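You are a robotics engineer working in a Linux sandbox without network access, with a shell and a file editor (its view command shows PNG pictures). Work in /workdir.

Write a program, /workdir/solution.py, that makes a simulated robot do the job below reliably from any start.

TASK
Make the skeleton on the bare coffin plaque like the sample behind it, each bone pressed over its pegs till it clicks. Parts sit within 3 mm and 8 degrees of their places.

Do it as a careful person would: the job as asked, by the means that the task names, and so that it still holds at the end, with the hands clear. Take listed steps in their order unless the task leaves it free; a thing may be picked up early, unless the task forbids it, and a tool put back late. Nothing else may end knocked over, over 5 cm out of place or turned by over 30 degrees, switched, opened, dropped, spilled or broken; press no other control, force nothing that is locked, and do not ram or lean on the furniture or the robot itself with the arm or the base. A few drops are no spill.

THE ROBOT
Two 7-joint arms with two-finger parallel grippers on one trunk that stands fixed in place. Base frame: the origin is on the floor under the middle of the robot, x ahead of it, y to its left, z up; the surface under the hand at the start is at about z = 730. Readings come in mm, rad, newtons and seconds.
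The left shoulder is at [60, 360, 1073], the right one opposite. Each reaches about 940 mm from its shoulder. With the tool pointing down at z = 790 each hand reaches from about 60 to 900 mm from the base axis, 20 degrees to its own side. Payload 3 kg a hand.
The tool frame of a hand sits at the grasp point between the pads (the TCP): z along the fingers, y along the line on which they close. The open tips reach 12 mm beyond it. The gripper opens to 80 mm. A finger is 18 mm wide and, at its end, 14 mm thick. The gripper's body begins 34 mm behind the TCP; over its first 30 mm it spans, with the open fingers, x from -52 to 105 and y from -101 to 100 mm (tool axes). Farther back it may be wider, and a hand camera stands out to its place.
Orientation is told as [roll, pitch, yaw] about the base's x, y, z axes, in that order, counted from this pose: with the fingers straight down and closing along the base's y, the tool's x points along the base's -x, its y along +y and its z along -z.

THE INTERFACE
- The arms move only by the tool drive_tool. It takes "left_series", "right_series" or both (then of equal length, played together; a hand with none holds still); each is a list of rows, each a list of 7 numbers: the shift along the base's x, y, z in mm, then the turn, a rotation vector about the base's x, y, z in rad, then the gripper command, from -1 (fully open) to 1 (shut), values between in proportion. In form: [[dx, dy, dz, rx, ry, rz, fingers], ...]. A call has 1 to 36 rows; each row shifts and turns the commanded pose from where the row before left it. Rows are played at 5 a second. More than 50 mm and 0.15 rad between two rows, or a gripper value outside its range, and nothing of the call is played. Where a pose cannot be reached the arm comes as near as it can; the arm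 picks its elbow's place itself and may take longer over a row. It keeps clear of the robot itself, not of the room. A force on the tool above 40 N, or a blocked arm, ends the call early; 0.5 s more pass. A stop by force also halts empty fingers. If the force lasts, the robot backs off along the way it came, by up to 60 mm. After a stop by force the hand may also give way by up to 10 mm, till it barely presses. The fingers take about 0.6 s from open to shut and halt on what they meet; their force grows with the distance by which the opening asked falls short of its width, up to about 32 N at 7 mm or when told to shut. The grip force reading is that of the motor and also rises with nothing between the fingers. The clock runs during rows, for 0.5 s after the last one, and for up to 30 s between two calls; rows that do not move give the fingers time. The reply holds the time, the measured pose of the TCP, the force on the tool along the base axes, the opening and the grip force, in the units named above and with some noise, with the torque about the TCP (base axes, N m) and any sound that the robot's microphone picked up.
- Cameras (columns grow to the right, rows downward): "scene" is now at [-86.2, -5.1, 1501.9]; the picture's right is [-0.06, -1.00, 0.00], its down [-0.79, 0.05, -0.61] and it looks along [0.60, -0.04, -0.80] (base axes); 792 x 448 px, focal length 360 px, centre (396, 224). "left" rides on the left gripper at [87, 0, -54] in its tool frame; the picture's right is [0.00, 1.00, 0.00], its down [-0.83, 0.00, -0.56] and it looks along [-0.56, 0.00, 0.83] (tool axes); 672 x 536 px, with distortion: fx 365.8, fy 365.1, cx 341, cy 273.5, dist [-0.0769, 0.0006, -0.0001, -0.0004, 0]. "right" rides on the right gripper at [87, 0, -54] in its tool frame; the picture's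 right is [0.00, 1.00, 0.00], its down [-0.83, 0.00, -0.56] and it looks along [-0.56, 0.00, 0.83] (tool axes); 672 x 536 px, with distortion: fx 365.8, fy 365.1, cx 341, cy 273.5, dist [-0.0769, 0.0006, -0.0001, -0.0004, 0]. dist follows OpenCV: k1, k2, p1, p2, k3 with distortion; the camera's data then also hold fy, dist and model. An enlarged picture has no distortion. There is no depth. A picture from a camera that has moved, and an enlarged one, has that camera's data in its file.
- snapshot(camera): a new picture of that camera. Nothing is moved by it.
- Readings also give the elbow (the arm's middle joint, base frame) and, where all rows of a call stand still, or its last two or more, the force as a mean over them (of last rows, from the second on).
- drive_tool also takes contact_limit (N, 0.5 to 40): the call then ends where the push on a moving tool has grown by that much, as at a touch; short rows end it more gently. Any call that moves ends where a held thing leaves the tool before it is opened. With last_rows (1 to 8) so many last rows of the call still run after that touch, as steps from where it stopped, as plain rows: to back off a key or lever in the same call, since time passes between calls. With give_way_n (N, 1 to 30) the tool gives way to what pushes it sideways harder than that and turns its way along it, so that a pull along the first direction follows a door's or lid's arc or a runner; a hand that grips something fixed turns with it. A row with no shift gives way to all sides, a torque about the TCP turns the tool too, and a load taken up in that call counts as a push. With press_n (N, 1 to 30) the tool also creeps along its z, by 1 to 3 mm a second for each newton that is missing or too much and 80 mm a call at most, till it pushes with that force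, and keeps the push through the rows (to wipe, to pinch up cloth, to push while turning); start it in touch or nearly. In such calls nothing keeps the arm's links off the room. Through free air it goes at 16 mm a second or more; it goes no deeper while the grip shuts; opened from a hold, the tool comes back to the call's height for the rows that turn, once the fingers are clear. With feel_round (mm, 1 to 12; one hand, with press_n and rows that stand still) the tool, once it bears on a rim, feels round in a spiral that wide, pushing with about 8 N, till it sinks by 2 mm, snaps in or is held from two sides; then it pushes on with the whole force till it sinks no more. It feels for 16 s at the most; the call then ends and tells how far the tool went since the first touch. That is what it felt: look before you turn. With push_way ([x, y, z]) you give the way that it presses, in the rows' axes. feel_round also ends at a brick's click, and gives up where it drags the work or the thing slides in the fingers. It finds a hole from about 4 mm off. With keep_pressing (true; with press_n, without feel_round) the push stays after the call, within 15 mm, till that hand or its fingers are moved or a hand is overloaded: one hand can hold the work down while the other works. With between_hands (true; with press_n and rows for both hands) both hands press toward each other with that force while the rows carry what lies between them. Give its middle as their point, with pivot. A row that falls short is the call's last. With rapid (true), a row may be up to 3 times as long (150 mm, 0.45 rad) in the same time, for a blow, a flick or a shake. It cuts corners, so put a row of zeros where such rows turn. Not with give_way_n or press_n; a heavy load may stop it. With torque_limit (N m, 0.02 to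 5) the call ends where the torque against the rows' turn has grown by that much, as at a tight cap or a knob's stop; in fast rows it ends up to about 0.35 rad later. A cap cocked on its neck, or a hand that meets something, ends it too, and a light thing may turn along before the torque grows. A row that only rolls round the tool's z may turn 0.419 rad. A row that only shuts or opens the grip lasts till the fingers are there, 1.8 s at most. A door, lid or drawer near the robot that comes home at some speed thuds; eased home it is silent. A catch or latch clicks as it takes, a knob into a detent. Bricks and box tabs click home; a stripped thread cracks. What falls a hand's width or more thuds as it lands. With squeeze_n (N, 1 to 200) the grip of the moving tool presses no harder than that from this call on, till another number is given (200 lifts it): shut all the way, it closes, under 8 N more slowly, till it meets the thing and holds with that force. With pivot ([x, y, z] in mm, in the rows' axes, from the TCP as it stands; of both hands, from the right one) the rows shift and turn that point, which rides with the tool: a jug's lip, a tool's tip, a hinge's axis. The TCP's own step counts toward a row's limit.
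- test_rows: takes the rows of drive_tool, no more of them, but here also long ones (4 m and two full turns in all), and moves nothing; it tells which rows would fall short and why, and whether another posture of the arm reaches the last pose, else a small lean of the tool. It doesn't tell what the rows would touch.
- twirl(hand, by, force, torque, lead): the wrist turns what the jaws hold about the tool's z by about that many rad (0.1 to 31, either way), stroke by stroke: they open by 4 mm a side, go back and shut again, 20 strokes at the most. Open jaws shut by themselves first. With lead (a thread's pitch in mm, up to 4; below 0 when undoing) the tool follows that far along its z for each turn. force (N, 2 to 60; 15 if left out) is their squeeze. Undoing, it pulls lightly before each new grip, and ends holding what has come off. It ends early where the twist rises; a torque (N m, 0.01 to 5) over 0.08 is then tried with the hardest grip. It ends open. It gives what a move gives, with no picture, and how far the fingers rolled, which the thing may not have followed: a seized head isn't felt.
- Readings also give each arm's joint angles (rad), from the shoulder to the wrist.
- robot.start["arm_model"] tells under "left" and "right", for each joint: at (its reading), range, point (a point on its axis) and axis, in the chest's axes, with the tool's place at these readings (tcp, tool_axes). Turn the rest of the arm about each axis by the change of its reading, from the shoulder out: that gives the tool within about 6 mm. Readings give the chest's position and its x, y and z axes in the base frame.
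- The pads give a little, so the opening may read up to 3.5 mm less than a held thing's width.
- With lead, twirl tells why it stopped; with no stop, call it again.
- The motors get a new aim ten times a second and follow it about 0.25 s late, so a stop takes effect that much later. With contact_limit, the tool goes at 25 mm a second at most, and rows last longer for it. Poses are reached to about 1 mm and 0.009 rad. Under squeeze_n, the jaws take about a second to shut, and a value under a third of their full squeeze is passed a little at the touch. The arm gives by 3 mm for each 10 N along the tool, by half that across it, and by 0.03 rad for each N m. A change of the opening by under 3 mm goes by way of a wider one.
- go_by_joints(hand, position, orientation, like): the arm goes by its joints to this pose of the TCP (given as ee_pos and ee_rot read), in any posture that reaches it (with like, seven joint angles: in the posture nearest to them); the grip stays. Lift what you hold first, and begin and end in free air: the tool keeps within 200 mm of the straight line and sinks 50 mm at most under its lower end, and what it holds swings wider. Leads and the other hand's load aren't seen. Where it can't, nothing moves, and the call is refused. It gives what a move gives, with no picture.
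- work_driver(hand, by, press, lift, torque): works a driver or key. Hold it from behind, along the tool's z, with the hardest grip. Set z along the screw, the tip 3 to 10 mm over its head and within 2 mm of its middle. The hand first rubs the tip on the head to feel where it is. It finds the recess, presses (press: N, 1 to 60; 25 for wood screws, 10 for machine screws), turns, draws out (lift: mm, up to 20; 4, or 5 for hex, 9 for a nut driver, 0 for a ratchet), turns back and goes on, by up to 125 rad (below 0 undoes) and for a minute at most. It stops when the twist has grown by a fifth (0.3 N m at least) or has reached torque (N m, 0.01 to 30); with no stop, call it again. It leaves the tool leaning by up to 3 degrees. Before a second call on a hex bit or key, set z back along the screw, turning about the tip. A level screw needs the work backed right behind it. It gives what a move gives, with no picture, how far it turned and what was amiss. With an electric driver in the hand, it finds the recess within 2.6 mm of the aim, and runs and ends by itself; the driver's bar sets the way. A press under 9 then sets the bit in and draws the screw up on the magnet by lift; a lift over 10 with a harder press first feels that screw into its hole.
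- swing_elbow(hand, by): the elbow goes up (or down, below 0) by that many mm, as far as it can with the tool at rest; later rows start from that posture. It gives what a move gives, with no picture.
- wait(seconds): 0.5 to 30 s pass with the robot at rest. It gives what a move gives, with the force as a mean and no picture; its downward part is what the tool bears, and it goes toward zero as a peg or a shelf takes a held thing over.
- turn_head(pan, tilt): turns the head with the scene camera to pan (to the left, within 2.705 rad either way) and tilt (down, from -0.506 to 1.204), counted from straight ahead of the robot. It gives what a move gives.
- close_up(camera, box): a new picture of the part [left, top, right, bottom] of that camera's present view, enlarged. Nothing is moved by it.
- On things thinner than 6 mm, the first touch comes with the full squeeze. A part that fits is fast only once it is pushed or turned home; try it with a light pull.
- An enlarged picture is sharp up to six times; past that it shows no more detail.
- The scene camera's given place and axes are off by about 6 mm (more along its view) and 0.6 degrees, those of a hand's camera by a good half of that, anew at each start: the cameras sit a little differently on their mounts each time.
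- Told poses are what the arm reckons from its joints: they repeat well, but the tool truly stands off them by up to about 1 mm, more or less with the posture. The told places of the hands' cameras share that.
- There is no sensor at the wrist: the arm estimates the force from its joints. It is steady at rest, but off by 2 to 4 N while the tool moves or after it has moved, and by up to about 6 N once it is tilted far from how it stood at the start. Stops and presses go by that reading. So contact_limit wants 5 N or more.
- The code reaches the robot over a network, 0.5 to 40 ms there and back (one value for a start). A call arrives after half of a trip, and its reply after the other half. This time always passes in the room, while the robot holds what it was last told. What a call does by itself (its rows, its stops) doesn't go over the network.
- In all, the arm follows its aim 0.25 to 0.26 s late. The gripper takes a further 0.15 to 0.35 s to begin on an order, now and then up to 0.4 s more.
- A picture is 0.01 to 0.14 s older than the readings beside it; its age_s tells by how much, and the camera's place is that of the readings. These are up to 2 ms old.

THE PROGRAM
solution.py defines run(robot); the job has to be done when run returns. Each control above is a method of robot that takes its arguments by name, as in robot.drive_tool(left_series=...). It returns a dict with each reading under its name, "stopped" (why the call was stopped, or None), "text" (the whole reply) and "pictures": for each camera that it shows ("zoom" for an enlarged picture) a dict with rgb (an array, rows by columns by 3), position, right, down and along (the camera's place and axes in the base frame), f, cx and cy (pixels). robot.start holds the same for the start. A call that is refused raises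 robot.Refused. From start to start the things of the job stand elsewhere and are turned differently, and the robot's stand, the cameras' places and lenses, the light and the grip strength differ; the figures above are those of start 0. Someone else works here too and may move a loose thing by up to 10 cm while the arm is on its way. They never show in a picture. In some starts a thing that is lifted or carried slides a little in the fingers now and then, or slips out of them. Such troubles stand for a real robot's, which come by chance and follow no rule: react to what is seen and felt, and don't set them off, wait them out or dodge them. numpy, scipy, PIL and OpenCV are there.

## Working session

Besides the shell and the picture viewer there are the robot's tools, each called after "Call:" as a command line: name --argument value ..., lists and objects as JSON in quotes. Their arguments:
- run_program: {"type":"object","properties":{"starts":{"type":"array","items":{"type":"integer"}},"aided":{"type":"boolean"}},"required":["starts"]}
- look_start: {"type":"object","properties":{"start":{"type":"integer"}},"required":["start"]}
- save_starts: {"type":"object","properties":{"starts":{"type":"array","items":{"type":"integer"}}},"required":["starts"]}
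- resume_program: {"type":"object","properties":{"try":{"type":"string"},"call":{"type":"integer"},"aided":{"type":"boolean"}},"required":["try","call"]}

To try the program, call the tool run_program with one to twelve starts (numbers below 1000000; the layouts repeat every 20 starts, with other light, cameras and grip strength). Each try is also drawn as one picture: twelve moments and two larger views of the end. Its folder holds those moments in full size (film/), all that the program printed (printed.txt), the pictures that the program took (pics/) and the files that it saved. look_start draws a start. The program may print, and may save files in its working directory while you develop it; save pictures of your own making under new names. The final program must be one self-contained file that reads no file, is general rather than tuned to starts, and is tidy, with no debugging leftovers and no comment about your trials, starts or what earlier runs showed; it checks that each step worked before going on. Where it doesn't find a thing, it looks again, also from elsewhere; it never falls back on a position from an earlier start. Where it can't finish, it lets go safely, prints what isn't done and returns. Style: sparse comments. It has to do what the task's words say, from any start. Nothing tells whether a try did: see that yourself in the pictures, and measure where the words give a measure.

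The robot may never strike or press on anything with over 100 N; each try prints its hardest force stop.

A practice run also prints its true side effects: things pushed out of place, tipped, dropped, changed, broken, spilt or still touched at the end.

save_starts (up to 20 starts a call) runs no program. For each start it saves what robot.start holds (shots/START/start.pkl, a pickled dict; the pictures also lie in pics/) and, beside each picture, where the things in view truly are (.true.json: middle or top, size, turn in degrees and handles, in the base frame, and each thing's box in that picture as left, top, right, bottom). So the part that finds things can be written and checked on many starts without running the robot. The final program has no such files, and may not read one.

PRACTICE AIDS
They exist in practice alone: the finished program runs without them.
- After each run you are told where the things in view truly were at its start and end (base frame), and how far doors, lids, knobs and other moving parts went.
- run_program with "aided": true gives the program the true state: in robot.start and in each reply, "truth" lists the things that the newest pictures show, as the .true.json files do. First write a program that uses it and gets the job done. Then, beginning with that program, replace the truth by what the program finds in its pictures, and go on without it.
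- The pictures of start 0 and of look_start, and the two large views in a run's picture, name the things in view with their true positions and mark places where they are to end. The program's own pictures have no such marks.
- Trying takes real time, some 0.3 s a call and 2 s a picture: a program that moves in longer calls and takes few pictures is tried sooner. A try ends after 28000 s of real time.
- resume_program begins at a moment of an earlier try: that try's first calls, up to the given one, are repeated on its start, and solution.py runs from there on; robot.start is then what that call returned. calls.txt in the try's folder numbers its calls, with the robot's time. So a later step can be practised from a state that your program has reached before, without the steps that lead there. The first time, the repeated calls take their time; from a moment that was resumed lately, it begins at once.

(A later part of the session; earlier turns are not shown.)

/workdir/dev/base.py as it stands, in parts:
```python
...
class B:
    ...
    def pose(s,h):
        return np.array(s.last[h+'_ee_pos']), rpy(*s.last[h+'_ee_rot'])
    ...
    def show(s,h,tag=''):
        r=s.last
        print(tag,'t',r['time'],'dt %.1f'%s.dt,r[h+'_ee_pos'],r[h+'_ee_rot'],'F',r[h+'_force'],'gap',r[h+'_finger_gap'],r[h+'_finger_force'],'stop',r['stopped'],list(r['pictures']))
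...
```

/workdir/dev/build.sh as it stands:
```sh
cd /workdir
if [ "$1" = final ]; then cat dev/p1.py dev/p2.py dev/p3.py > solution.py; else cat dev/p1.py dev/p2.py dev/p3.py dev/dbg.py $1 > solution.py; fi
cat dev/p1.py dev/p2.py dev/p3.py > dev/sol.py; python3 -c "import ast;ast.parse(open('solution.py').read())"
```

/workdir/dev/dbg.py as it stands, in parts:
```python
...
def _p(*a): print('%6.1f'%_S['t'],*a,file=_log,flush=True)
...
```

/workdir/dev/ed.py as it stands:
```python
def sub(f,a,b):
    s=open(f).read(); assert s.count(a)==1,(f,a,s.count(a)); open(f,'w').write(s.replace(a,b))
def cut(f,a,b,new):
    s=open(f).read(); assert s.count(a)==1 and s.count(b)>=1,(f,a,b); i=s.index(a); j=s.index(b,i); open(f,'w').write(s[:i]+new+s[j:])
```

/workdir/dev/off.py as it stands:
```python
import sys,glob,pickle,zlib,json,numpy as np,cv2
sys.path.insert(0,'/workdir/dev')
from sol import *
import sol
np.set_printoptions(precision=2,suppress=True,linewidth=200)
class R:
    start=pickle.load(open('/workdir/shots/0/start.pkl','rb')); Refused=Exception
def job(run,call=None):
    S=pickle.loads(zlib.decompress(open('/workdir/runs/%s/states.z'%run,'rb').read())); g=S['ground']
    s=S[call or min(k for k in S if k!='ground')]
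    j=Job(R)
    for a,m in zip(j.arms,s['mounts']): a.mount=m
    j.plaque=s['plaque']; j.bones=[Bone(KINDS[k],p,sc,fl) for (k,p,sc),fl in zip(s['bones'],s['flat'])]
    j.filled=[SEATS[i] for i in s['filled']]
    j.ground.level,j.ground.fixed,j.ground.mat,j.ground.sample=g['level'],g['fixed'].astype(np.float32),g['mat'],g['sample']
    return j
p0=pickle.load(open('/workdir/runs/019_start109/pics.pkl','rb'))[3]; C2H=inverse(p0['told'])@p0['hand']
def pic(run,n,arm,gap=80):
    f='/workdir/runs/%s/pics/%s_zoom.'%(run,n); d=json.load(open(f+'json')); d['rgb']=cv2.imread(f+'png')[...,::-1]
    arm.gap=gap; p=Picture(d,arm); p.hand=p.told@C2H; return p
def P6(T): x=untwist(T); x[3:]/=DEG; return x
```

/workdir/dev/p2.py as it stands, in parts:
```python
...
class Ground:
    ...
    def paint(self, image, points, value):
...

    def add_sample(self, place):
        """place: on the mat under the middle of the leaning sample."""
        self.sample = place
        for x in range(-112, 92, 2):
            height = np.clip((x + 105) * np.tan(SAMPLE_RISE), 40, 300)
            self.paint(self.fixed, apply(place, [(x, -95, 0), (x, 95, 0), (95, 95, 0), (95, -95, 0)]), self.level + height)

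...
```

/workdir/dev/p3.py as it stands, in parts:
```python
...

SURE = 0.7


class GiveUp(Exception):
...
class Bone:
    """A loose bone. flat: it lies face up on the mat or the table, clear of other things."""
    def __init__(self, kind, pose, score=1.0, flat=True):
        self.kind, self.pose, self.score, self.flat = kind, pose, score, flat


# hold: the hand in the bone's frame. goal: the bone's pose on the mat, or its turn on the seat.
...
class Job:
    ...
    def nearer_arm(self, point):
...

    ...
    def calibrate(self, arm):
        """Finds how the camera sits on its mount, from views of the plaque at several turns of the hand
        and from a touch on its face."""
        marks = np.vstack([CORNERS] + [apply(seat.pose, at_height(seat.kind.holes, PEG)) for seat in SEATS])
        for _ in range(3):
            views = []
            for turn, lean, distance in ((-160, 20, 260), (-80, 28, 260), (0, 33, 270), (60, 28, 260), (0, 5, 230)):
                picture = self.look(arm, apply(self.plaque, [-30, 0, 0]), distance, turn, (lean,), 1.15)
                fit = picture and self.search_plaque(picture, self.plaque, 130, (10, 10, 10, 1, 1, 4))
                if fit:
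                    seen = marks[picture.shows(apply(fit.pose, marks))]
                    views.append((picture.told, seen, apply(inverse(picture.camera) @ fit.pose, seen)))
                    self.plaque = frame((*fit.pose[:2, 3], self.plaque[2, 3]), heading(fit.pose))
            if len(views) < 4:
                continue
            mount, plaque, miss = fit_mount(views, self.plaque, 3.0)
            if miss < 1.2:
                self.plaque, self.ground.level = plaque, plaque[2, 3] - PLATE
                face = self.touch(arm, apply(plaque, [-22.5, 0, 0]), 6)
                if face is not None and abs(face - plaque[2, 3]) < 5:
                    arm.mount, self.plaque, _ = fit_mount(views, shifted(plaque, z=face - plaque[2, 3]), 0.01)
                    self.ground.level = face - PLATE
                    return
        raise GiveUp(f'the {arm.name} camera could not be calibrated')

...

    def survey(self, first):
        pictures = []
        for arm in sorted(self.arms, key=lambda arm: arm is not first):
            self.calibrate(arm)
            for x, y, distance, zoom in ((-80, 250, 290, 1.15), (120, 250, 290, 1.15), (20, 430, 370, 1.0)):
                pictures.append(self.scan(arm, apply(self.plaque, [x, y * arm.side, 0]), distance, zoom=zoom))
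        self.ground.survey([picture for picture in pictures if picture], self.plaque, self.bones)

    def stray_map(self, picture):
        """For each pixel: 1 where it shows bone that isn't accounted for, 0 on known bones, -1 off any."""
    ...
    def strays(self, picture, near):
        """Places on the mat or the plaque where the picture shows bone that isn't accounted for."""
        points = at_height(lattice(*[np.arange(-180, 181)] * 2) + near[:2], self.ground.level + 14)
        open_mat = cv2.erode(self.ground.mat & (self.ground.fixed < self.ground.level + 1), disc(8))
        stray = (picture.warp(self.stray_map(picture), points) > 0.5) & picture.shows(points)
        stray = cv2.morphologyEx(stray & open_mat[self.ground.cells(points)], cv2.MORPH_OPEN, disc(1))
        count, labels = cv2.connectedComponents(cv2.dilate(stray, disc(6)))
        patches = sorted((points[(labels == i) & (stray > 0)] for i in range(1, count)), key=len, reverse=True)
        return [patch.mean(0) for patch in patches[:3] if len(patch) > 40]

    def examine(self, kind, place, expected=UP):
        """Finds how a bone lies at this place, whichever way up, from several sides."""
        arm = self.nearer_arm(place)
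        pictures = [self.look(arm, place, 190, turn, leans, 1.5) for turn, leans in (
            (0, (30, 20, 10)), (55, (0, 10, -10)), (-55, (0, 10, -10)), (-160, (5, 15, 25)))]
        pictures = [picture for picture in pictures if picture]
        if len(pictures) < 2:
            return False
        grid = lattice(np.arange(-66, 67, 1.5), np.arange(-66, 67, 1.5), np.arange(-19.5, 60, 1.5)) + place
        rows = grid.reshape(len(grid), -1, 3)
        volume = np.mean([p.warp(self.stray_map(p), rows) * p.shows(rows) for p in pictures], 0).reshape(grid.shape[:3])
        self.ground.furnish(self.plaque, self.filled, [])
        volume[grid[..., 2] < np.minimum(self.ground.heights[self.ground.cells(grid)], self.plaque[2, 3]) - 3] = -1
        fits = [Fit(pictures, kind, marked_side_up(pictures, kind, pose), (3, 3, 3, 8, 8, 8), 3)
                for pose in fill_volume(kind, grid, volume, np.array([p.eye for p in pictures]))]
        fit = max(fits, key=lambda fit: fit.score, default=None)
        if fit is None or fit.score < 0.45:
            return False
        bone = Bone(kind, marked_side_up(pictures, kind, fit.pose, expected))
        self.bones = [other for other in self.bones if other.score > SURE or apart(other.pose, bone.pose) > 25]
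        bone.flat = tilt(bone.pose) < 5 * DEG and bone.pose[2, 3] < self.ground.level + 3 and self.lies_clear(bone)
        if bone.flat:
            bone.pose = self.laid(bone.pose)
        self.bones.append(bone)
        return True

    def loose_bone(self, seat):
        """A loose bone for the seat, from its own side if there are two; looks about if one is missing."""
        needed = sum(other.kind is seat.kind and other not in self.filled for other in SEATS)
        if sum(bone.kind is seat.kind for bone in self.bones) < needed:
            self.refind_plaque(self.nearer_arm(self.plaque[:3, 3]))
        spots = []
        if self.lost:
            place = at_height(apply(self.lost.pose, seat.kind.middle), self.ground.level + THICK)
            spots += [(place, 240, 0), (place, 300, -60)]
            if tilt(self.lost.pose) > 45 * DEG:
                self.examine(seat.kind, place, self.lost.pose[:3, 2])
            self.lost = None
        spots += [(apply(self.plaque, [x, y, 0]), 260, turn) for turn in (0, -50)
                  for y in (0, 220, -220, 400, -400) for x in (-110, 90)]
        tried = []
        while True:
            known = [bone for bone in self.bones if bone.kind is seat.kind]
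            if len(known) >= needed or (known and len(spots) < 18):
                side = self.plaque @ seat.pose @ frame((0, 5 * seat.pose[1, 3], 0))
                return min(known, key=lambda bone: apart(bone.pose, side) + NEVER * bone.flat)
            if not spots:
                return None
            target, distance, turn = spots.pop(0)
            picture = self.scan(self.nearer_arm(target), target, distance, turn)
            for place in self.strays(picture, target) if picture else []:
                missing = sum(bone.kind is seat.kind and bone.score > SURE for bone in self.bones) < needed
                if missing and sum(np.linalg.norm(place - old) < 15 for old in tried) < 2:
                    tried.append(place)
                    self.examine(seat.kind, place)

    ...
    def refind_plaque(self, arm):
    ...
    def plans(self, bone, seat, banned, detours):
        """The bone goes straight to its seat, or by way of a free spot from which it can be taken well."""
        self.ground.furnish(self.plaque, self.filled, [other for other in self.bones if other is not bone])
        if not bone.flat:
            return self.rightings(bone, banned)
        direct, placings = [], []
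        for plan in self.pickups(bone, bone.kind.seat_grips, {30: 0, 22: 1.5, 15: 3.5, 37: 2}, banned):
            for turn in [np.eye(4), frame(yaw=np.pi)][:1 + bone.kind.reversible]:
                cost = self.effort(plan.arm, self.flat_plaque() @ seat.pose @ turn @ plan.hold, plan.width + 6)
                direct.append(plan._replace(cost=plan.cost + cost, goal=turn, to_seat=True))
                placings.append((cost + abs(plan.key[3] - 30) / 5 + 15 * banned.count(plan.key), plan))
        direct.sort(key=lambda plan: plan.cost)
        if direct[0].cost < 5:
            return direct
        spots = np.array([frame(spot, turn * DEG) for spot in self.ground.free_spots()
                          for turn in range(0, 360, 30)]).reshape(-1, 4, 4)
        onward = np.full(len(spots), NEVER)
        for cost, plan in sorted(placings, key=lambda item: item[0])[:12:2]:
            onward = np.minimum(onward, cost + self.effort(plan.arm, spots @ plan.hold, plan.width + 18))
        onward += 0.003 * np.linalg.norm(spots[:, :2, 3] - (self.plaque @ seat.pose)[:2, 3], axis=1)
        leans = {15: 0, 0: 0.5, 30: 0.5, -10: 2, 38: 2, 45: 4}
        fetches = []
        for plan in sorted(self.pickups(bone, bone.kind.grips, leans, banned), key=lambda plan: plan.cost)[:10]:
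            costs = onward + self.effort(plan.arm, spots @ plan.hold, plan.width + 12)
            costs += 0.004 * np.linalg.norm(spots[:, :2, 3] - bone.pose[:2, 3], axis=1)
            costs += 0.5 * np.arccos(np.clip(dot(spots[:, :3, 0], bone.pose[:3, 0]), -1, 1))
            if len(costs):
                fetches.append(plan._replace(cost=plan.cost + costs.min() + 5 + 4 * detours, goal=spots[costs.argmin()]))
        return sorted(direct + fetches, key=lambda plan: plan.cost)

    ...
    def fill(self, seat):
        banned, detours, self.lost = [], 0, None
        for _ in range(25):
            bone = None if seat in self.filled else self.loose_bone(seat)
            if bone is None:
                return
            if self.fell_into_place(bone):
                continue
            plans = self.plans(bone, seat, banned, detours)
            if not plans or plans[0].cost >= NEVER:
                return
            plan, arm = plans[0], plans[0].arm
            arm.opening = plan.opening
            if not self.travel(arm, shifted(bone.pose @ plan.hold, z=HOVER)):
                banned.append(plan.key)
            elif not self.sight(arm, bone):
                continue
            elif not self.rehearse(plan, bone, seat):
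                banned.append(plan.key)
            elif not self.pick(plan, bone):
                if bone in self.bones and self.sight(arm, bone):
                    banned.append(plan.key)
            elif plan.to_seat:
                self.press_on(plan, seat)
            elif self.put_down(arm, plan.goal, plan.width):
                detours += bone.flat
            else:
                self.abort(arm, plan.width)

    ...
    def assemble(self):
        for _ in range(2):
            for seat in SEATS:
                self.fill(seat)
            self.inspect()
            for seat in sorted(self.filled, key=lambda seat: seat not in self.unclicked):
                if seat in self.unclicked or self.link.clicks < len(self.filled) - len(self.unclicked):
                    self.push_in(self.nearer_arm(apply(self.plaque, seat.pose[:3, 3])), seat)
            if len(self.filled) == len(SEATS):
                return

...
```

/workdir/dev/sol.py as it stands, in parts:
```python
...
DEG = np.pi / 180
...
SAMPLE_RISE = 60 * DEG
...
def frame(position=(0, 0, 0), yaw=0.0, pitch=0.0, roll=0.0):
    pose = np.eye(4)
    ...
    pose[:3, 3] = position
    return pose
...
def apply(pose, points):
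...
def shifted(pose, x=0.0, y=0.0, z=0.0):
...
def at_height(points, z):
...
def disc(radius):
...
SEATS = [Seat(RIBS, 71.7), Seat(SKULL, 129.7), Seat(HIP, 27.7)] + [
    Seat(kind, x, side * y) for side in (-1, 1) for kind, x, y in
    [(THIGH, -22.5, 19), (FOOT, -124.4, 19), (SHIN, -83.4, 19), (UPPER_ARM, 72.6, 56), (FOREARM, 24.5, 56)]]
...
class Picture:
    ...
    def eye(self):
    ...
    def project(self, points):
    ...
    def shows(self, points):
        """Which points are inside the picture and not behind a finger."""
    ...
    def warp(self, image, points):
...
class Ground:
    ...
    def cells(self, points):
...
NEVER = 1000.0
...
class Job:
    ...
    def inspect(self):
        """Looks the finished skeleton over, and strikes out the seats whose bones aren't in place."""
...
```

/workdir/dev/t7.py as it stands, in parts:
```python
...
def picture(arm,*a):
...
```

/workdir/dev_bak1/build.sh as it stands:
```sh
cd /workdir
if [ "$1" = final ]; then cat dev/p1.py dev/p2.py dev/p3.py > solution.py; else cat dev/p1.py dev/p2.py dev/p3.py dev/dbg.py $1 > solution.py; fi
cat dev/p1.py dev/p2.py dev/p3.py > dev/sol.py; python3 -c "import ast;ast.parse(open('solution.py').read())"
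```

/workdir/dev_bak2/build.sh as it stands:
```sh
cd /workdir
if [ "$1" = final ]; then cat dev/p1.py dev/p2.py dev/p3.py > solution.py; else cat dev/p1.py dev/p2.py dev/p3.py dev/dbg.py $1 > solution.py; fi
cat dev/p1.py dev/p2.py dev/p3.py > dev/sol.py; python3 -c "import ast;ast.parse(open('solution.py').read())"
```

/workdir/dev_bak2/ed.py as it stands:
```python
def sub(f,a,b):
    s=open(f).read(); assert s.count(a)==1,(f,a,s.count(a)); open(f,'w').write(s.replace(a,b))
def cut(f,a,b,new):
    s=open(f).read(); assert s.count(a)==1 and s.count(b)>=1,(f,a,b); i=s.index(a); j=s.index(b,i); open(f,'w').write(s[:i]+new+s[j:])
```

```bash
cd /workdir/dev; python3 - <<'EOF'
from ed import *
sub('p3.py',"""        fit = max(fits, key=lambda fit: fit.score, default=None)
""","""        fit = max((fit for fit in fits if fit.count > 2 * len(kind.rim)), key=lambda fit: fit.score, default=None)
""")
cut('p3.py',"        open_mat = cv2.erode(","    def examine(",'''        beneath = points + (points - picture.eye) * 14 / (picture.eye[2] - points[..., 2:])
        open_mat = cv2.erode(self.ground.mat & (self.ground.fixed < self.ground.level + 1), disc(8))
        stray = (picture.warp(self.stray_map(picture), points) > 0.5) & picture.shows(points)
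        stray = stray & open_mat[self.ground.cells(points)] & open_mat[self.ground.cells(beneath)]
        stray = cv2.morphologyEx(stray, cv2.MORPH_OPEN, disc(1))
        count, labels = cv2.connectedComponents(cv2.dilate(stray, disc(6)))
        patches = [points[(labels == i) & (stray > 0)] for i in range(1, count)]
        patches.sort(key=lambda patch: -len(patch) / (60 + np.linalg.norm(patch.mean(0) - near)))
        return [patch.mean(0) for patch in patches[:3] if len(patch) > 40]

''')
sub('p3.py',"""        self.kind, self.pose, self.score, self.flat = kind, pose, score, flat
""","""        self.kind, self.pose, self.score, self.flat = kind, pose, score, flat
        self.reachable = True
""")
cut('p3.py',"    def loose_bone(self, seat):","        spots = []\n",'''    def known(self, kind):
        return [bone for bone in self.bones if bone.kind is kind and bone.reachable]

    def loose_bone(self, seat):
        """A loose bone for the seat, from its own side if there are two; looks about if one is missing."""
        needed = sum(other.kind is seat.kind and other not in self.filled for other in SEATS)
        if len(self.known(seat.kind)) < needed:
            self.refind_plaque(self.nearer_arm(self.plaque[:3, 3]))
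''')
sub('p3.py',"known = [bone for bone in self.bones if bone.kind is seat.kind]","known = self.known(seat.kind)")
sub('p3.py',"missing = sum(bone.kind is seat.kind and bone.score > SURE for bone in self.bones) < needed","missing = sum(bone.score > SURE for bone in self.known(seat.kind)) < needed")
sub('p3.py',"""            if not plans or plans[0].cost >= NEVER:
                return
""","""            if not plans or plans[0].cost >= NEVER:
                bone.reachable = False
                continue
""")
sub('p3.py',"""        for _ in range(2):
            for seat in SEATS:
                self.fill(seat)
""","""        for _ in range(3):
            self.bones = [bone for bone in self.bones if bone.reachable]
            for seat in SEATS:
                self.fill(seat)
""")
EOF
cd ..; sh dev/build.sh; cd dev; python3 t7.py | tail -6 | cut -c1-200
cat > t9.py <<'EOF'
"""planner coverage over the mat"""
from off import *
from multiprocessing import Pool
j=job(sys.argv[1]); others=list(j.bones)
xs=np.arange(-140,300,30); ys=np.r_[np.arange(-340,-100,40),np.arange(120,341,40)]
def one(a):
    seat,x,y=SEATS[a[0]],a[1],a[2]; out=[]
    for h in (10,55,100,145,190,235,280,325)[a[3]::2]:
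        b=Bone(seat.kind,frame(at_height(apply(j.plaque,[x,y,0]),j.ground.level),h*DEG)); j.bones=[b]
        pl=j.plans(b,seat,[],0); out.append(pl[0].cost if pl else 9999)
    return max(out)
if __name__=='__main__':
  print(j.plaque[:2,3], np.round(ys+j.plaque[1,3]))
  for s in map(int,sys.argv[2:]):
    xs=np.arange(120,290,40) if j.plaque[0,3]>600 else np.array([-190,-150,200,250,300])
    R=np.array(Pool(2).map(one,[(s,x,y,(i+k)%2) for i,x in enumerate(xs) for k,y in enumerate(ys)])).reshape(len(xs),-1)
    print(SEATS[s].name)
    for x,r in zip(xs,R): print('%4d'%(x+j.plaque[0,3]),' '.join('%4d'%min(v,9999) for v in r))
EOF
time python3 t9.py 019_start109 0 1 3 7
```

```text
strays [array([901.44, 291.11, 753.  ])]
139 True 1.0 [904.77 288.55 739.     0.     0.    97.27] [676.34  85.39 747.14  -0.39  -0.16   0.1 ]
[(13.6, ('left', Grip(x=0, turn=90, width=54, roll=0, lift=0), 0, 30)), (15.6, ('left', Grip(x=0, turn=90, width=54, roll=0, lift=0), 0, 30)), (17.2, ('left', Grip(x=0, turn=90, width=54, roll=0, lift
False [(0.0, 23), (0.36, 36), (0.0, 23), (0.21, 68), (0.95, 135)] foot bone True [ 584.07 -163.72  739.     -0.     -0.    -14.96]
False [(0.67, 27), (0.45, 37), (0.21, 29), (0.28, 49), (0.0, 23)] foot bone True [ 584.07 -163.72  739.     -0.     -0.    -14.96]
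False [(0.33, 40), (0.42, 33), (0.27, 36), (0.41, 29), (0.0, 20)] foot bone True [ 584.07 -163.72  739.     -0.     -0.    -14.96]
[675.23  86.38] [-254. -214. -174. -134.  -94.  -54.  206.  246.  286.  326.  366.  406.]
rib cage
 795    7    6    6    7    7    8    7    7    6    6    6    7
 835    8    8    8    9   10   11   11    7    9    6    8    6
 875   11    9   11   12   11   19  377   15   10   11   10   11
 915   18   13 1018   22 1028 1063  386  417   17   12   17   12
 955 1021 1029 1024 1039 1088 1204 1597 1036 1051 1030 1018 1030
skull
 795    7    7    7    7    7    8    6    5    6    4    5    6
 835    7    8    7    9    9   11    8    6    7    6    7    6
 875   11   10   11   13   11 1018  351   16    9    9    9   10
 915   15   13 1019 1010 1029 1042  396  416   16   11   13   12
 955 1021 1030 1024 1039 1062 1240 1668 1036 1052 1026 1018 1030
right thigh bone
 795    4    1    3    4    2    6    2    6    3    3    3    5
 835    2    6    4    9    7   11   11    1    7    2    5    4
 875   11    6   11    9   11   19  377   14   10    8    9   10
 915   17   13 1019   21 1028 1053  396  417   16   11   16   12
 955 1021 1029 1024 1038 1087 1204 1596 1036 1050 1027 1018 1029
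right forearm bone
 795    7    6    7    7    7    9    5    7    4    6    4    5
 835    9    7    9   10   10   11   12    5    9    4    9    4
 875   11   10   12   12   12 1021  377   18   12   12   11   12
 915  153   14 1019 1016 1030 1060  397  455   18   12  152   13
 955 1023 1030 1024 1042 1097 1427 1665 1037 1057 1031 1019 1034
real	3m59.809s
user	7m27.536s
sys	0m22.308s
```

```bash
cd /workdir/dev; python3 - <<'EOF'
from ed import *
sub('p3.py',"leans = {15: 0, 0: 0.5, 30: 0.5, -10: 2, 38: 2, 45: 4}","leans = {15: 0, 0: 0.5, 30: 0.5, -10: 2, 38: 2, 45: 4, 52: 7}")
sub('p3.py',"if not plans or plans[0].cost >= NEVER:","if not plans or plans[0].cost > TOO_TIGHT:")
sub('p3.py',"SURE = 0.7\n","SURE = 0.7\nTOO_TIGHT = 200.0\n")
EOF
cd ..; sh dev/build.sh; cd dev; sed -i 's/xs=np.arange(120,290,40) if/xs=np.arange(200,290,30) if/' t9.py; time python3 t9.py 019_start109 0 1
```

```text
[675.23  86.38] [-254. -214. -174. -134.  -94.  -54.  206.  246.  286.  326.  366.  406.]
rib cage
 875   11    9   11   12   11   19  377   15   10   11   10   11
 905   13   12   22   16 1024 1056  385  242   16   11   16   12
 935   18 1022 1018 1030 1057 1038 1048 1025  763 1021   16 1023
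skull
 875   11   10   11   13   11 1018  351   16    9    9    9   10
 905   14   12   17   16 1024 1037  384  241   16   11   12   11
 935  152 1022 1018 1028 1049 1038 1075 1024  763 1015   16 1021
real	1m42.370s
user	3m1.369s
sys	0m8.591s
```

```bash
cd /workdir/dev; cat > t10.py <<'EOF'
from off import *
j=job('019_start109'); arm=j.arms[0]; s=j.ground.sample; print(s[:3,3], j.plaque[:3,3])
ims=[]
for n in ('007','119','129','115'):
    p=pic('018_start109',n,arm); im=np.ascontiguousarray(np.clip(p.rgb[...,::-1],0,255).astype(np.uint8))
    base=frame((965,85,739))
    def line(pts,c): cv2.polylines(im,[np.round(p.project(apply(base,pts))).astype(np.int32)],True,c,1)
    line([(-95,-80,8),(-95,80,8),(95,80,8),(95,-80,8)],(0,0,255))
    line([(-112,-95,0),(-112,95,0),(95,95,0),(95,-95,0)]+(s[:3,3]-base[:3,3]),(0,255,0))
    line([(-88,-52,28),(-88,52,28),(-72,52,28),(-72,-52,28)],(255,0,0))
    ims.append(im)
cv2.imwrite('/tmp/show.png',np.vstack([np.hstack(ims[:2]),np.hstack(ims[2:])]))
EOF
python3 t10.py; grep -h -A12 '"skeleton sample"' ../shots/0/pics/000_scene.true.json | tr -d ' \n' | cut -c1-400
```

```text
[983.35  85.97 739.  ] [675.23  86.38 747.13]
{"time_s":0.0,"things":[{"name":"coffinplaque","centre":[525.0,-65.0,747.0],"size":[164.0,324.0,16.0],"yaw":-90.0,"tilt":0,"foot_top_z":[739.0,755.0],"box":[369,172,428,271]},{"name":"skull","centre":[347.0,-212.0,744.0],"size":[42.0,47.0,11.0],"yaw":-159.0,"tilt":0,"foot_top_z":[739.0,750.0],"box":[456,262,477,280]},{"name":"ribcage","centre":[625.0,246.0,744.0],"size":[56.0,54.0,11.0],"yaw":-131
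```

View /tmp/show.png

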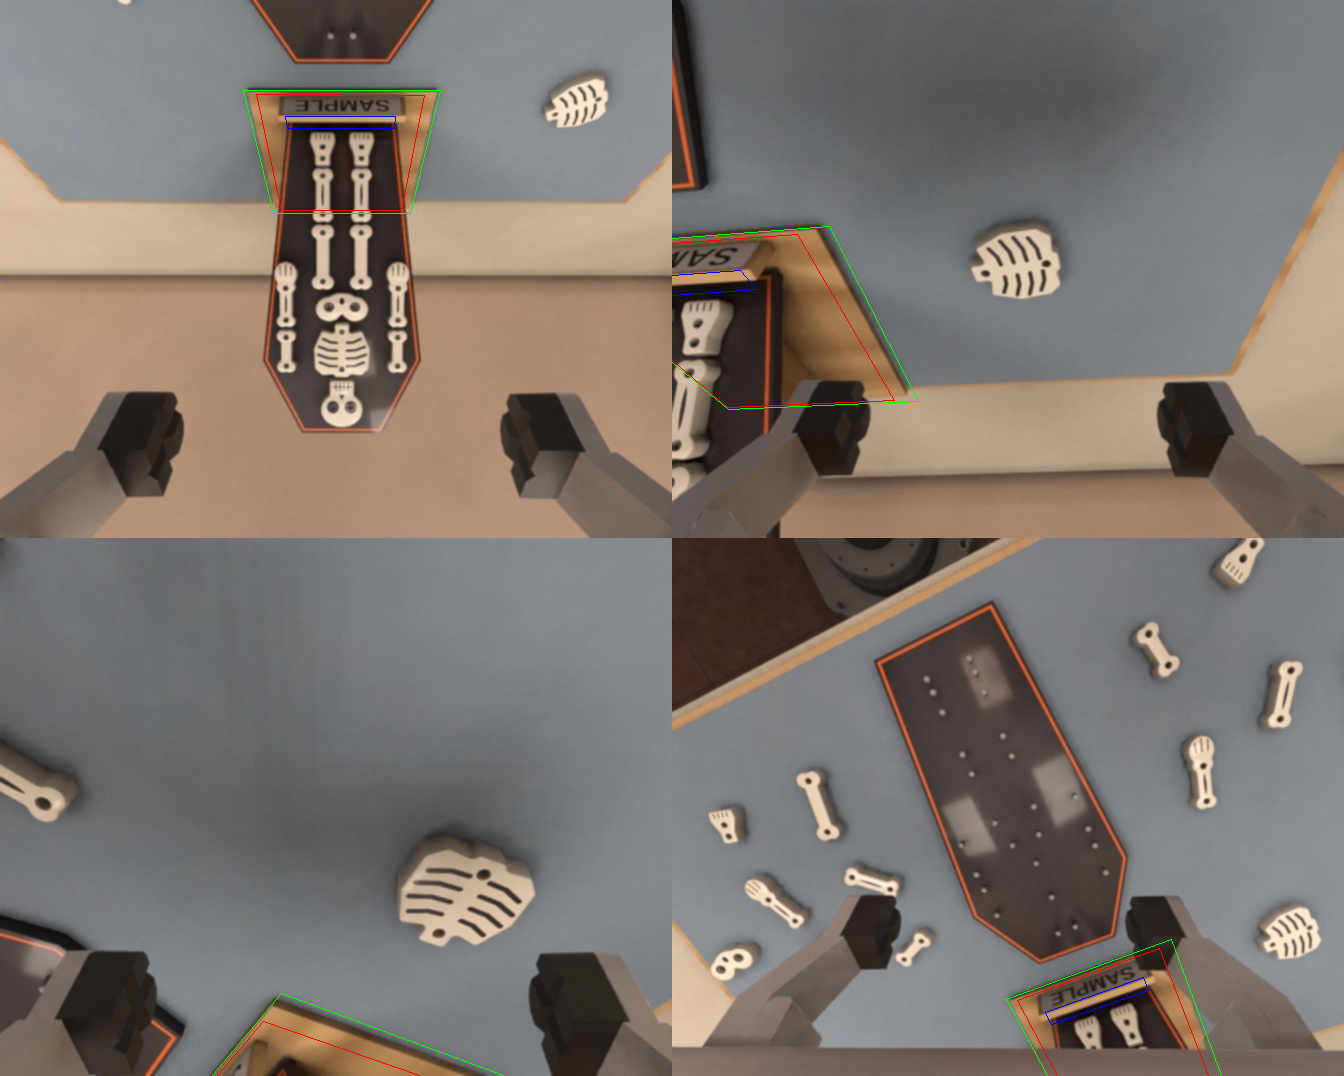

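```bash
cd /workdir/dev; python3 - <<'EOF'
from ed import *
cut('p2.py',"        for x in range(-112, 92, 2):","    def survey(",'''        steps = [(-112, 95, 12)] + [(x, np.interp(x, (-100, 30), (70, 95)), np.clip((x + 105) * np.tan(SAMPLE_RISE), 40, 300))
                                    for x in range(-112, 92, 2)]
        for x, y, height in steps:
            self.paint(self.fixed, apply(place, [(x, -y, 0), (x, y, 0), (95, y, 0), (95, -y, 0)]), self.level + height)

''')
sub('p3.py',", 45: 4, 52: 7}",", 45: 4}")
sub('t9.py',"others=list(j.bones)","others=list(j.bones); j.ground.add_sample(j.ground.sample)")
EOF
cd ..; sh dev/build.sh; cd dev; python3 t9.py 019_start109 0
```

```text
[675.23  86.38] [-254. -214. -174. -134.  -94.  -54.  206.  246.  286.  326.  366.  406.]
rib cage
 875   11    9   11   12   11   19  100   15   10   11   10   11
 905   13   12 1014   16 1025 1056  106  241   16   11   16   12
 935   18 1022 1018 1028 1037 1041 1160 1025   15 1021   16 1023
```

```bash
cd /workdir; sh dev/build.sh dev/x4.py
```

```text
(no output)
```

Call:
run_program --starts '[1,3,7,9,10]' --aided true

```text
start 1: the program ran to its end; ended at 924 s after 691 calls; force stops 0; side effects: none; picture: runs/023_start1/film.png
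truly, at the start (base frame, mm): coffin plaque middle [575.0, -15.0, 747.0], turned -90.0 degrees; skull middle [717.0, -280.0, 744.0], turned -20.0 degrees; rib cage middle [678.0, 345.0, 744.0], turned -116.0 degrees; hip bone middle [625.0, -343.0, 744.0], turned 40.0 degrees; upper arm bone middle [500.0, 145.0, 744.0], turned -75.0 degrees; upper arm bone middle [703.0, -183.0, 744.0], turned -96.0 degrees; forearm bone middle [611.0, 152.0, 744.0], turned -100.0 degrees; forearm bone middle [566.0, -268.0, 744.0], turned -70.0 degrees; thigh bone middle [575.0, 315.0, 744.0], turned -82.0 degrees; thigh bone middle [502.0, -194.0, 744.0], turned -102.0 degrees; shin bone middle [575.0, 230.0, 744.0], turned -115.0 degrees; shin bone middle [605.0, -172.0, 744.0], turned 131.0 degrees; foot bone middle [487.0, 229.0, 744.0], turned -60.0 degrees; foot bone middle [461.0, -257.0, 744.0], turned 165.0 degrees; ball of twine middle [533.0, 446.0, 766.0], turned -107.0 degrees; skeleton kit board middle [670.0, -15.0, 734.0], turned -90.0 degrees
truly, at the end (base frame, mm): coffin plaque middle [573.0, -12.0, 747.0], turned -90.0 degrees; skull middle [700.0, -12.0, 753.0], turned -90.0 degrees; rib cage middle [645.0, -12.0, 753.0], turned -90.0 degrees; hip bone middle [601.0, -12.0, 753.0], turned -90.0 degrees; upper arm bone middle [646.0, 44.0, 753.0], turned -89.0 degrees; upper arm bone middle [646.0, -68.0, 753.0], turned -90.0 degrees; forearm bone middle [589.0, 44.0, 753.0], turned -90.0 degrees; forearm bone middle [589.0, -68.0, 753.0], turned -90.0 degrees; thigh bone middle [551.0, 7.0, 753.0], turned -90.0 degrees; thigh bone middle [551.0, -31.0, 753.0], turned -90.0 degrees; shin bone middle [490.0, 7.0, 753.0], turned -90.0 degrees; shin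 bone middle [490.0, -31.0, 753.0], turned 90.0 degrees; foot bone middle [446.0, 7.0, 753.0], turned -90.0 degrees; foot bone middle [446.0, -31.0, 753.0], turned -90.0 degrees; ball of twine middle [533.0, 446.0, 766.0], turned -107.0 degrees; winding peg middle [665.0, 478.0, 761.0], turned -90.0 degrees
All bones clicked home and were seen in place.

start 3: the program ran to its end; ended at 1024 s after 773 calls; force stops 0; side effects: none; picture: runs/023_start3/film.png
truly, at the start (base frame, mm): coffin plaque middle [625.0, -15.0, 747.0], turned -90.0 degrees; skull middle [822.0, -285.0, 744.0], turned -106.0 degrees; rib cage middle [741.0, 262.0, 744.0], turned -159.0 degrees; hip bone middle [655.0, -350.0, 744.0], turned -80.0 degrees; upper arm bone middle [550.0, 145.0, 744.0], turned -75.0 degrees; upper arm bone middle [735.0, -180.0, 744.0], turned -120.0 degrees; forearm bone middle [661.0, 152.0, 744.0], turned -100.0 degrees; forearm bone middle [616.0, -268.0, 744.0], turned -70.0 degrees; thigh bone middle [605.0, 307.0, 744.0], turned 25.0 degrees; thigh bone middle [535.0, -157.0, 744.0], turned 135.0 degrees; shin bone middle [621.0, 220.0, 744.0], turned 69.0 degrees; shin bone middle [645.0, -180.0, 744.0], turned -84.0 degrees; foot bone middle [537.0, 229.0, 744.0], turned -60.0 degrees; foot bone middle [532.0, -264.0, 744.0], turned -105.0 degrees; ball of twine middle [623.0, 448.0, 766.0], turned -64.0 degrees; winding peg middle [715.0, 478.0, 761.0], turned -90.0 degrees
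truly, at the end (base frame, mm): coffin plaque middle [623.0, -15.0, 747.0], turned -90.0 degrees; skull middle [751.0, -15.0, 753.0], turned -90.0 degrees; rib cage middle [696.0, -15.0, 753.0], turned -90.0 degrees; hip bone middle [651.0, -15.0, 753.0], turned -90.0 degrees; upper arm bone middle [696.0, 41.0, 753.0], turned -90.0 degrees; upper arm bone middle [696.0, -71.0, 753.0], turned -90.0 degrees; forearm bone middle [639.0, 41.0, 753.0], turned -90.0 degrees; forearm bone middle [639.0, -71.0, 753.0], turned -90.0 degrees; thigh bone middle [602.0, 4.0, 753.0], turned 90.0 degrees; thigh bone middle [602.0, -34.0, 753.0], turned 90.0 degrees; shin bone middle [540.0, 3.0, 753.0], turned 90.0 degrees; shin bone middle [540.0, -35.0, 753.0], turned -90.0 degrees; foot bone middle [496.0, 3.0, 753.0], turned -88.0 degrees; foot bone middle [496.0, -35.0, 753.0], turned -89.0 degrees; ball of twine middle [623.0, 448.0, 766.0], turned -64.0 degrees; winding peg middle [715.0, 478.0, 761.0], turned -90.0 degrees
All bones clicked home and were seen in place.

start 7: the program ran to its end; ended at 971 s after 707 calls; force stops 0; side effects: none; picture: runs/023_start7/film.png
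truly, at the start (base frame, mm): coffin plaque middle [725.0, 135.0, 747.0], turned -90.0 degrees; skull middle [904.0, -152.0, 744.0], turned 143.0 degrees; rib cage middle [813.0, 423.0, 744.0], turned 28.0 degrees; hip bone middle [755.0, -200.0, 744.0], turned -80.0 degrees; upper arm bone middle [650.0, 295.0, 744.0], turned -75.0 degrees; upper arm bone middle [811.0, -43.0, 744.0], turned 81.0 degrees; forearm bone middle [761.0, 302.0, 744.0], turned -100.0 degrees; forearm bone middle [715.0, -118.0, 744.0], turned -10.0 degrees; thigh bone middle [725.0, 465.0, 744.0], turned -82.0 degrees; thigh bone middle [650.0, -25.0, 744.0], turned -102.0 degrees; shin bone middle [725.0, 380.0, 744.0], turned -115.0 degrees; shin bone middle [745.0, -30.0, 744.0], turned -84.0 degrees; foot bone middle [637.0, 379.0, 744.0], turned -60.0 degrees; foot bone middle [632.0, -114.0, 744.0], turned -105.0 degrees; ball of twine middle [683.0, 601.0, 766.0], turned -89.0 degrees
truly, at the end (base frame, mm): coffin plaque middle [725.0, 135.0, 747.0], turned -90.0 degrees; skull middle [852.0, 135.0, 753.0], turned -89.0 degrees; rib cage middle [797.0, 135.0, 753.0], turned -90.0 degrees; hip bone middle [753.0, 135.0, 753.0], turned -90.0 degrees; upper arm bone middle [798.0, 191.0, 753.0], turned 91.0 degrees; upper arm bone middle [798.0, 79.0, 753.0], turned 90.0 degrees; forearm bone middle [740.0, 191.0, 753.0], turned -90.0 degrees; forearm bone middle [741.0, 79.0, 753.0], turned -90.0 degrees; thigh bone middle [703.0, 154.0, 753.0], turned -90.0 degrees; thigh bone middle [703.0, 116.0, 753.0], turned 90.0 degrees; shin bone middle [642.0, 154.0, 753.0], turned -90.0 degrees; shin bone middle [642.0, 116.0, 753.0], turned 90.0 degrees; foot bone middle [597.0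, 154.0, 753.0], turned -90.0 degrees; foot bone middle [597.0, 115.0, 753.0], turned -90.0 degrees; ball of twine middle [683.0, 601.0, 766.0], turned -89.0 degrees
All bones clicked home and were seen in place.

start 9: the program ran to its end; ended at 1178 s after 979 calls; force stops 0; side effects: none; picture: runs/023_start9/film.png
truly, at the start (base frame, mm): coffin plaque middle [675.0, 85.0, 747.0], turned -90.0 degrees; skull middle [741.0, -147.0, 744.0], turned 91.0 degrees; rib cage middle [882.0, 312.0, 744.0], turned 29.0 degrees; hip bone middle [705.0, -250.0, 744.0], turned -80.0 degrees; upper arm bone middle [600.0, 245.0, 744.0], turned -75.0 degrees; upper arm bone middle [767.0, -68.0, 744.0], turned -155.0 degrees; forearm bone middle [711.0, 252.0, 744.0], turned -100.0 degrees; forearm bone middle [666.0, -168.0, 744.0], turned -70.0 degrees; thigh bone middle [694.0, 401.0, 744.0], turned 89.0 degrees; thigh bone middle [600.0, -75.0, 744.0], turned -102.0 degrees; shin bone middle [675.0, 330.0, 744.0], turned -115.0 degrees; shin bone middle [685.0, -69.0, 744.0], turned -43.0 degrees; foot bone middle [565.0, 323.0, 744.0], turned 32.0 degrees; foot bone middle [582.0, -164.0, 744.0], turned -105.0 degrees; ball of twine middle [666.0, 520.0, 766.0], turned -90.0 degrees; winding peg middle [765.0, 578.0, 761.0], turned -90.0 degrees
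truly, at the end (base frame, mm): coffin plaque middle [674.0, 85.0, 747.0], turned -90.0 degrees; skull middle [802.0, 84.0, 753.0], turned -90.0 degrees; rib cage middle [747.0, 85.0, 753.0], turned -90.0 degrees; hip bone middle [702.0, 85.0, 753.0], turned -90.0 degrees; upper arm bone middle [748.0, 141.0, 753.0], turned -90.0 degrees; upper arm bone middle [747.0, 29.0, 753.0], turned 90.0 degrees; forearm bone middle [690.0, 141.0, 753.0], turned -91.0 degrees; forearm bone middle [690.0, 29.0, 753.0], turned -91.0 degrees; thigh bone middle [653.0, 104.0, 753.0], turned 89.0 degrees; thigh bone middle [652.0, 66.0, 753.0], turned 90.0 degrees; shin bone middle [592.0, 105.0, 753.0], turned 90.0 degrees; shin bone middle [591.0, 67.0, 753.0], turned -90.0 degrees; foot bone middle [547.0, 105.0, 753.0], turned -90.0 degrees; foot bone middle [547.0, 67.0, 753.0], turned -90.0 degrees; ball of twine middle [666.0, 520.0, 766.0], turned -90.0 degrees; winding peg middle [765.0, 578.0, 761.0], turned -90.0 degrees
All bones clicked home and were seen in place.

start 10: the program ran to its end; ended at 1314 s after 940 calls; force stops 0; side effects: none; picture: runs/023_start10/film.png
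truly, at the start (base frame, mm): coffin plaque middle [686.0, -67.0, 747.0], turned -90.0 degrees; skull middle [637.0, -429.0, 744.0], turned -54.0 degrees; rib cage middle [811.0, 131.0, 744.0], turned 83.0 degrees; hip bone middle [715.0, -402.0, 744.0], turned -80.0 degrees; upper arm bone middle [611.0, 93.0, 744.0], turned -75.0 degrees; upper arm bone middle [795.0, -233.0, 744.0], turned -120.0 degrees; forearm bone middle [717.0, 107.0, 744.0], turned 129.0 degrees; forearm bone middle [676.0, -320.0, 744.0], turned -70.0 degrees; thigh bone middle [686.0, 263.0, 744.0], turned -82.0 degrees; thigh bone middle [624.0, -241.0, 744.0], turned -84.0 degrees; shin bone middle [676.0, 197.0, 744.0], turned 5.0 degrees; shin bone middle [705.0, -232.0, 744.0], turned -84.0 degrees; foot bone middle [598.0, 176.0, 744.0], turned -60.0 degrees; foot bone middle [611.0, -303.0, 744.0], turned 149.0 degrees; ball of twine middle [610.0, 394.0, 766.0], turned -73.0 degrees; skeleton kit board middle [781.0, -68.0, 734.0], turned -90.0 degrees
truly, at the end (base frame, mm): coffin plaque middle [686.0, -69.0, 747.0], turned -90.0 degrees; skull middle [813.0, -68.0, 753.0], turned -89.0 degrees; rib cage middle [758.0, -69.0, 753.0], turned -90.0 degrees; hip bone middle [714.0, -69.0, 753.0], turned -90.0 degrees; upper arm bone middle [759.0, -12.0, 753.0], turned 91.0 degrees; upper arm bone middle [759.0, -124.0, 753.0], turned 91.0 degrees; forearm bone middle [701.0, -13.0, 753.0], turned -90.0 degrees; forearm bone middle [702.0, -125.0, 753.0], turned -90.0 degrees; thigh bone middle [664.0, -50.0, 753.0], turned 91.0 degrees; thigh bone middle [664.0, -88.0, 753.0], turned -90.0 degrees; shin bone middle [603.0, -50.0, 753.0], turned 90.0 degrees; shin bone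 middle [603.0, -88.0, 753.0], turned -90.0 degrees; foot bone middle [558.0, -50.0, 753.0], turned -90.0 degrees; foot bone middle [559.0, -88.0, 753.0], turned -90.0 degrees; ball of twine middle [610.0, 394.0, 766.0], turned -73.0 degrees; winding peg middle [765.0, 472.0, 761.0], turned -90.0 degrees
All bones clicked home and were seen in place.
```

```bash
cd /workdir; sh dev/build.sh final; for d in runs/023*; do echo "$d drops $(grep -c DROP $d/log.txt) examines $(grep -c EXAMINE $d/log.txt) false $(grep EXAMINE $d/log.txt | grep -c ' False \[') $(cat $d/printed.txt)"; done
```

```text
runs/023_start1 drops 8 examines 5 false 0 All bones clicked home and were seen in place.
runs/023_start10 drops 9 examines 9 false 0 All bones clicked home and were seen in place.
runs/023_start3 drops 7 examines 5 false 0 All bones clicked home and were seen in place.
runs/023_start7 drops 9 examines 3 false 0 All bones clicked home and were seen in place.
runs/023_start9 drops 9 examines 5 false 0 All bones clicked home and were seen in place.
```

```bash
cd /workdir; python3 - <<'EOF'
import re,glob,numpy as np
from collections import Counter
n=Counter(); blk=Counter(); F=[]
for f in sorted(glob.glob('runs/023*/log.txt')+glob.glob('runs/019*/log.txt')):
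    k=None; seq=0
    for l in open(f):
        m=re.search(r'PLAN (?:left |right )?([a-z ]+) \[',l)
        if m: k=m.group(1)[:5]
        if 'fit track_plaque' in l: seq=0
        if l[7:].strip().startswith('at '):
            v=np.array(re.findall(r'-?\d+\.?\d*',l[7:]),float); seq+=1; F.append(v[8])
            if seq==2: n[k]+=1; blk[k]+=v[2]>5.0
        if 'touch' in l and float(l[:6])>110: blk['touch '+k]+=1
        if '!!' in l and 'snap' not in l and 'left the tool' not in l: print(f[5:17],l[:170].strip())
print(dict(n),{a:int(b) for a,b in blk.items()},max(F))
EOF
cat > dev/x6.py <<'EOF'

_tr=Job.travel; _R=[None]; _busy=[0]; _seen=set()
def _travel(s,arm,goal):
    import inspect
    who=inspect.stack()[1].function; up=inspect.stack()[2].function
    if _R[0] is None: _R[0]=np.random.default_rng(int(abs(arm.pose[0,3]*100)))
    return _tr(s,arm,goal)
Job.travel=_travel
def _off():
    R=_R[0]; a=R.uniform(0,6.3); d=R.choice([6,12,25,50,95]); return d*np.cos(a),d*np.sin(a)
_po=Job.press_on
def _press(s,plan,seat):
    if ('p',seat) not in _seen and _R[0].random()<.45:
        o=_off(); o=(min(o[0],25),o[1]); s.plaque=shifted(s.plaque,*o); _p('FAKE plaque',np.round(o))
    _seen.add(('p',seat)); return _po(s,plan,seat)
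Job.press_on=_press
_fl=Job.fill
def _fill(s,seat):
    if seat not in s.filled and _R[0].random()<.4:
        b=s.loose_bone(seat); o=_off(); new=shifted(b.pose,*o)
        if new[0,3]<880 and s.ground.fixed[s.ground.cells(new[:3,3])]<s.ground.level+1: b.pose=new; _p('FAKE bone',b.kind.name,np.round(o))
    return _fl(s,seat)
Job.fill=_fill
_in=Job.inspect
def _ins(s):
    if 'i' not in _seen: o=_off(); s.plaque=shifted(s.plaque,*o); _p('FAKE plaque at inspect',np.round(o))
    _seen.add('i'); return _in(s)
Job.inspect=_ins
EOF
sh dev/build.sh dev/x6.py
```

```text
{'rib c': 7, 'skull': 7, 'hip b': 7, 'thigh': 14, 'foot ': 14, 'shin ': 13, 'upper': 20, 'forea': 14} {'rib c': 0, 'skull': 0, 'hip b': 0, 'thigh': 0, 'foot ': 0, 'shin ': 0, 'upper': 1, 'touch upper': 11, 'forea': 0, 'touch shin ': 1} 14.4
```

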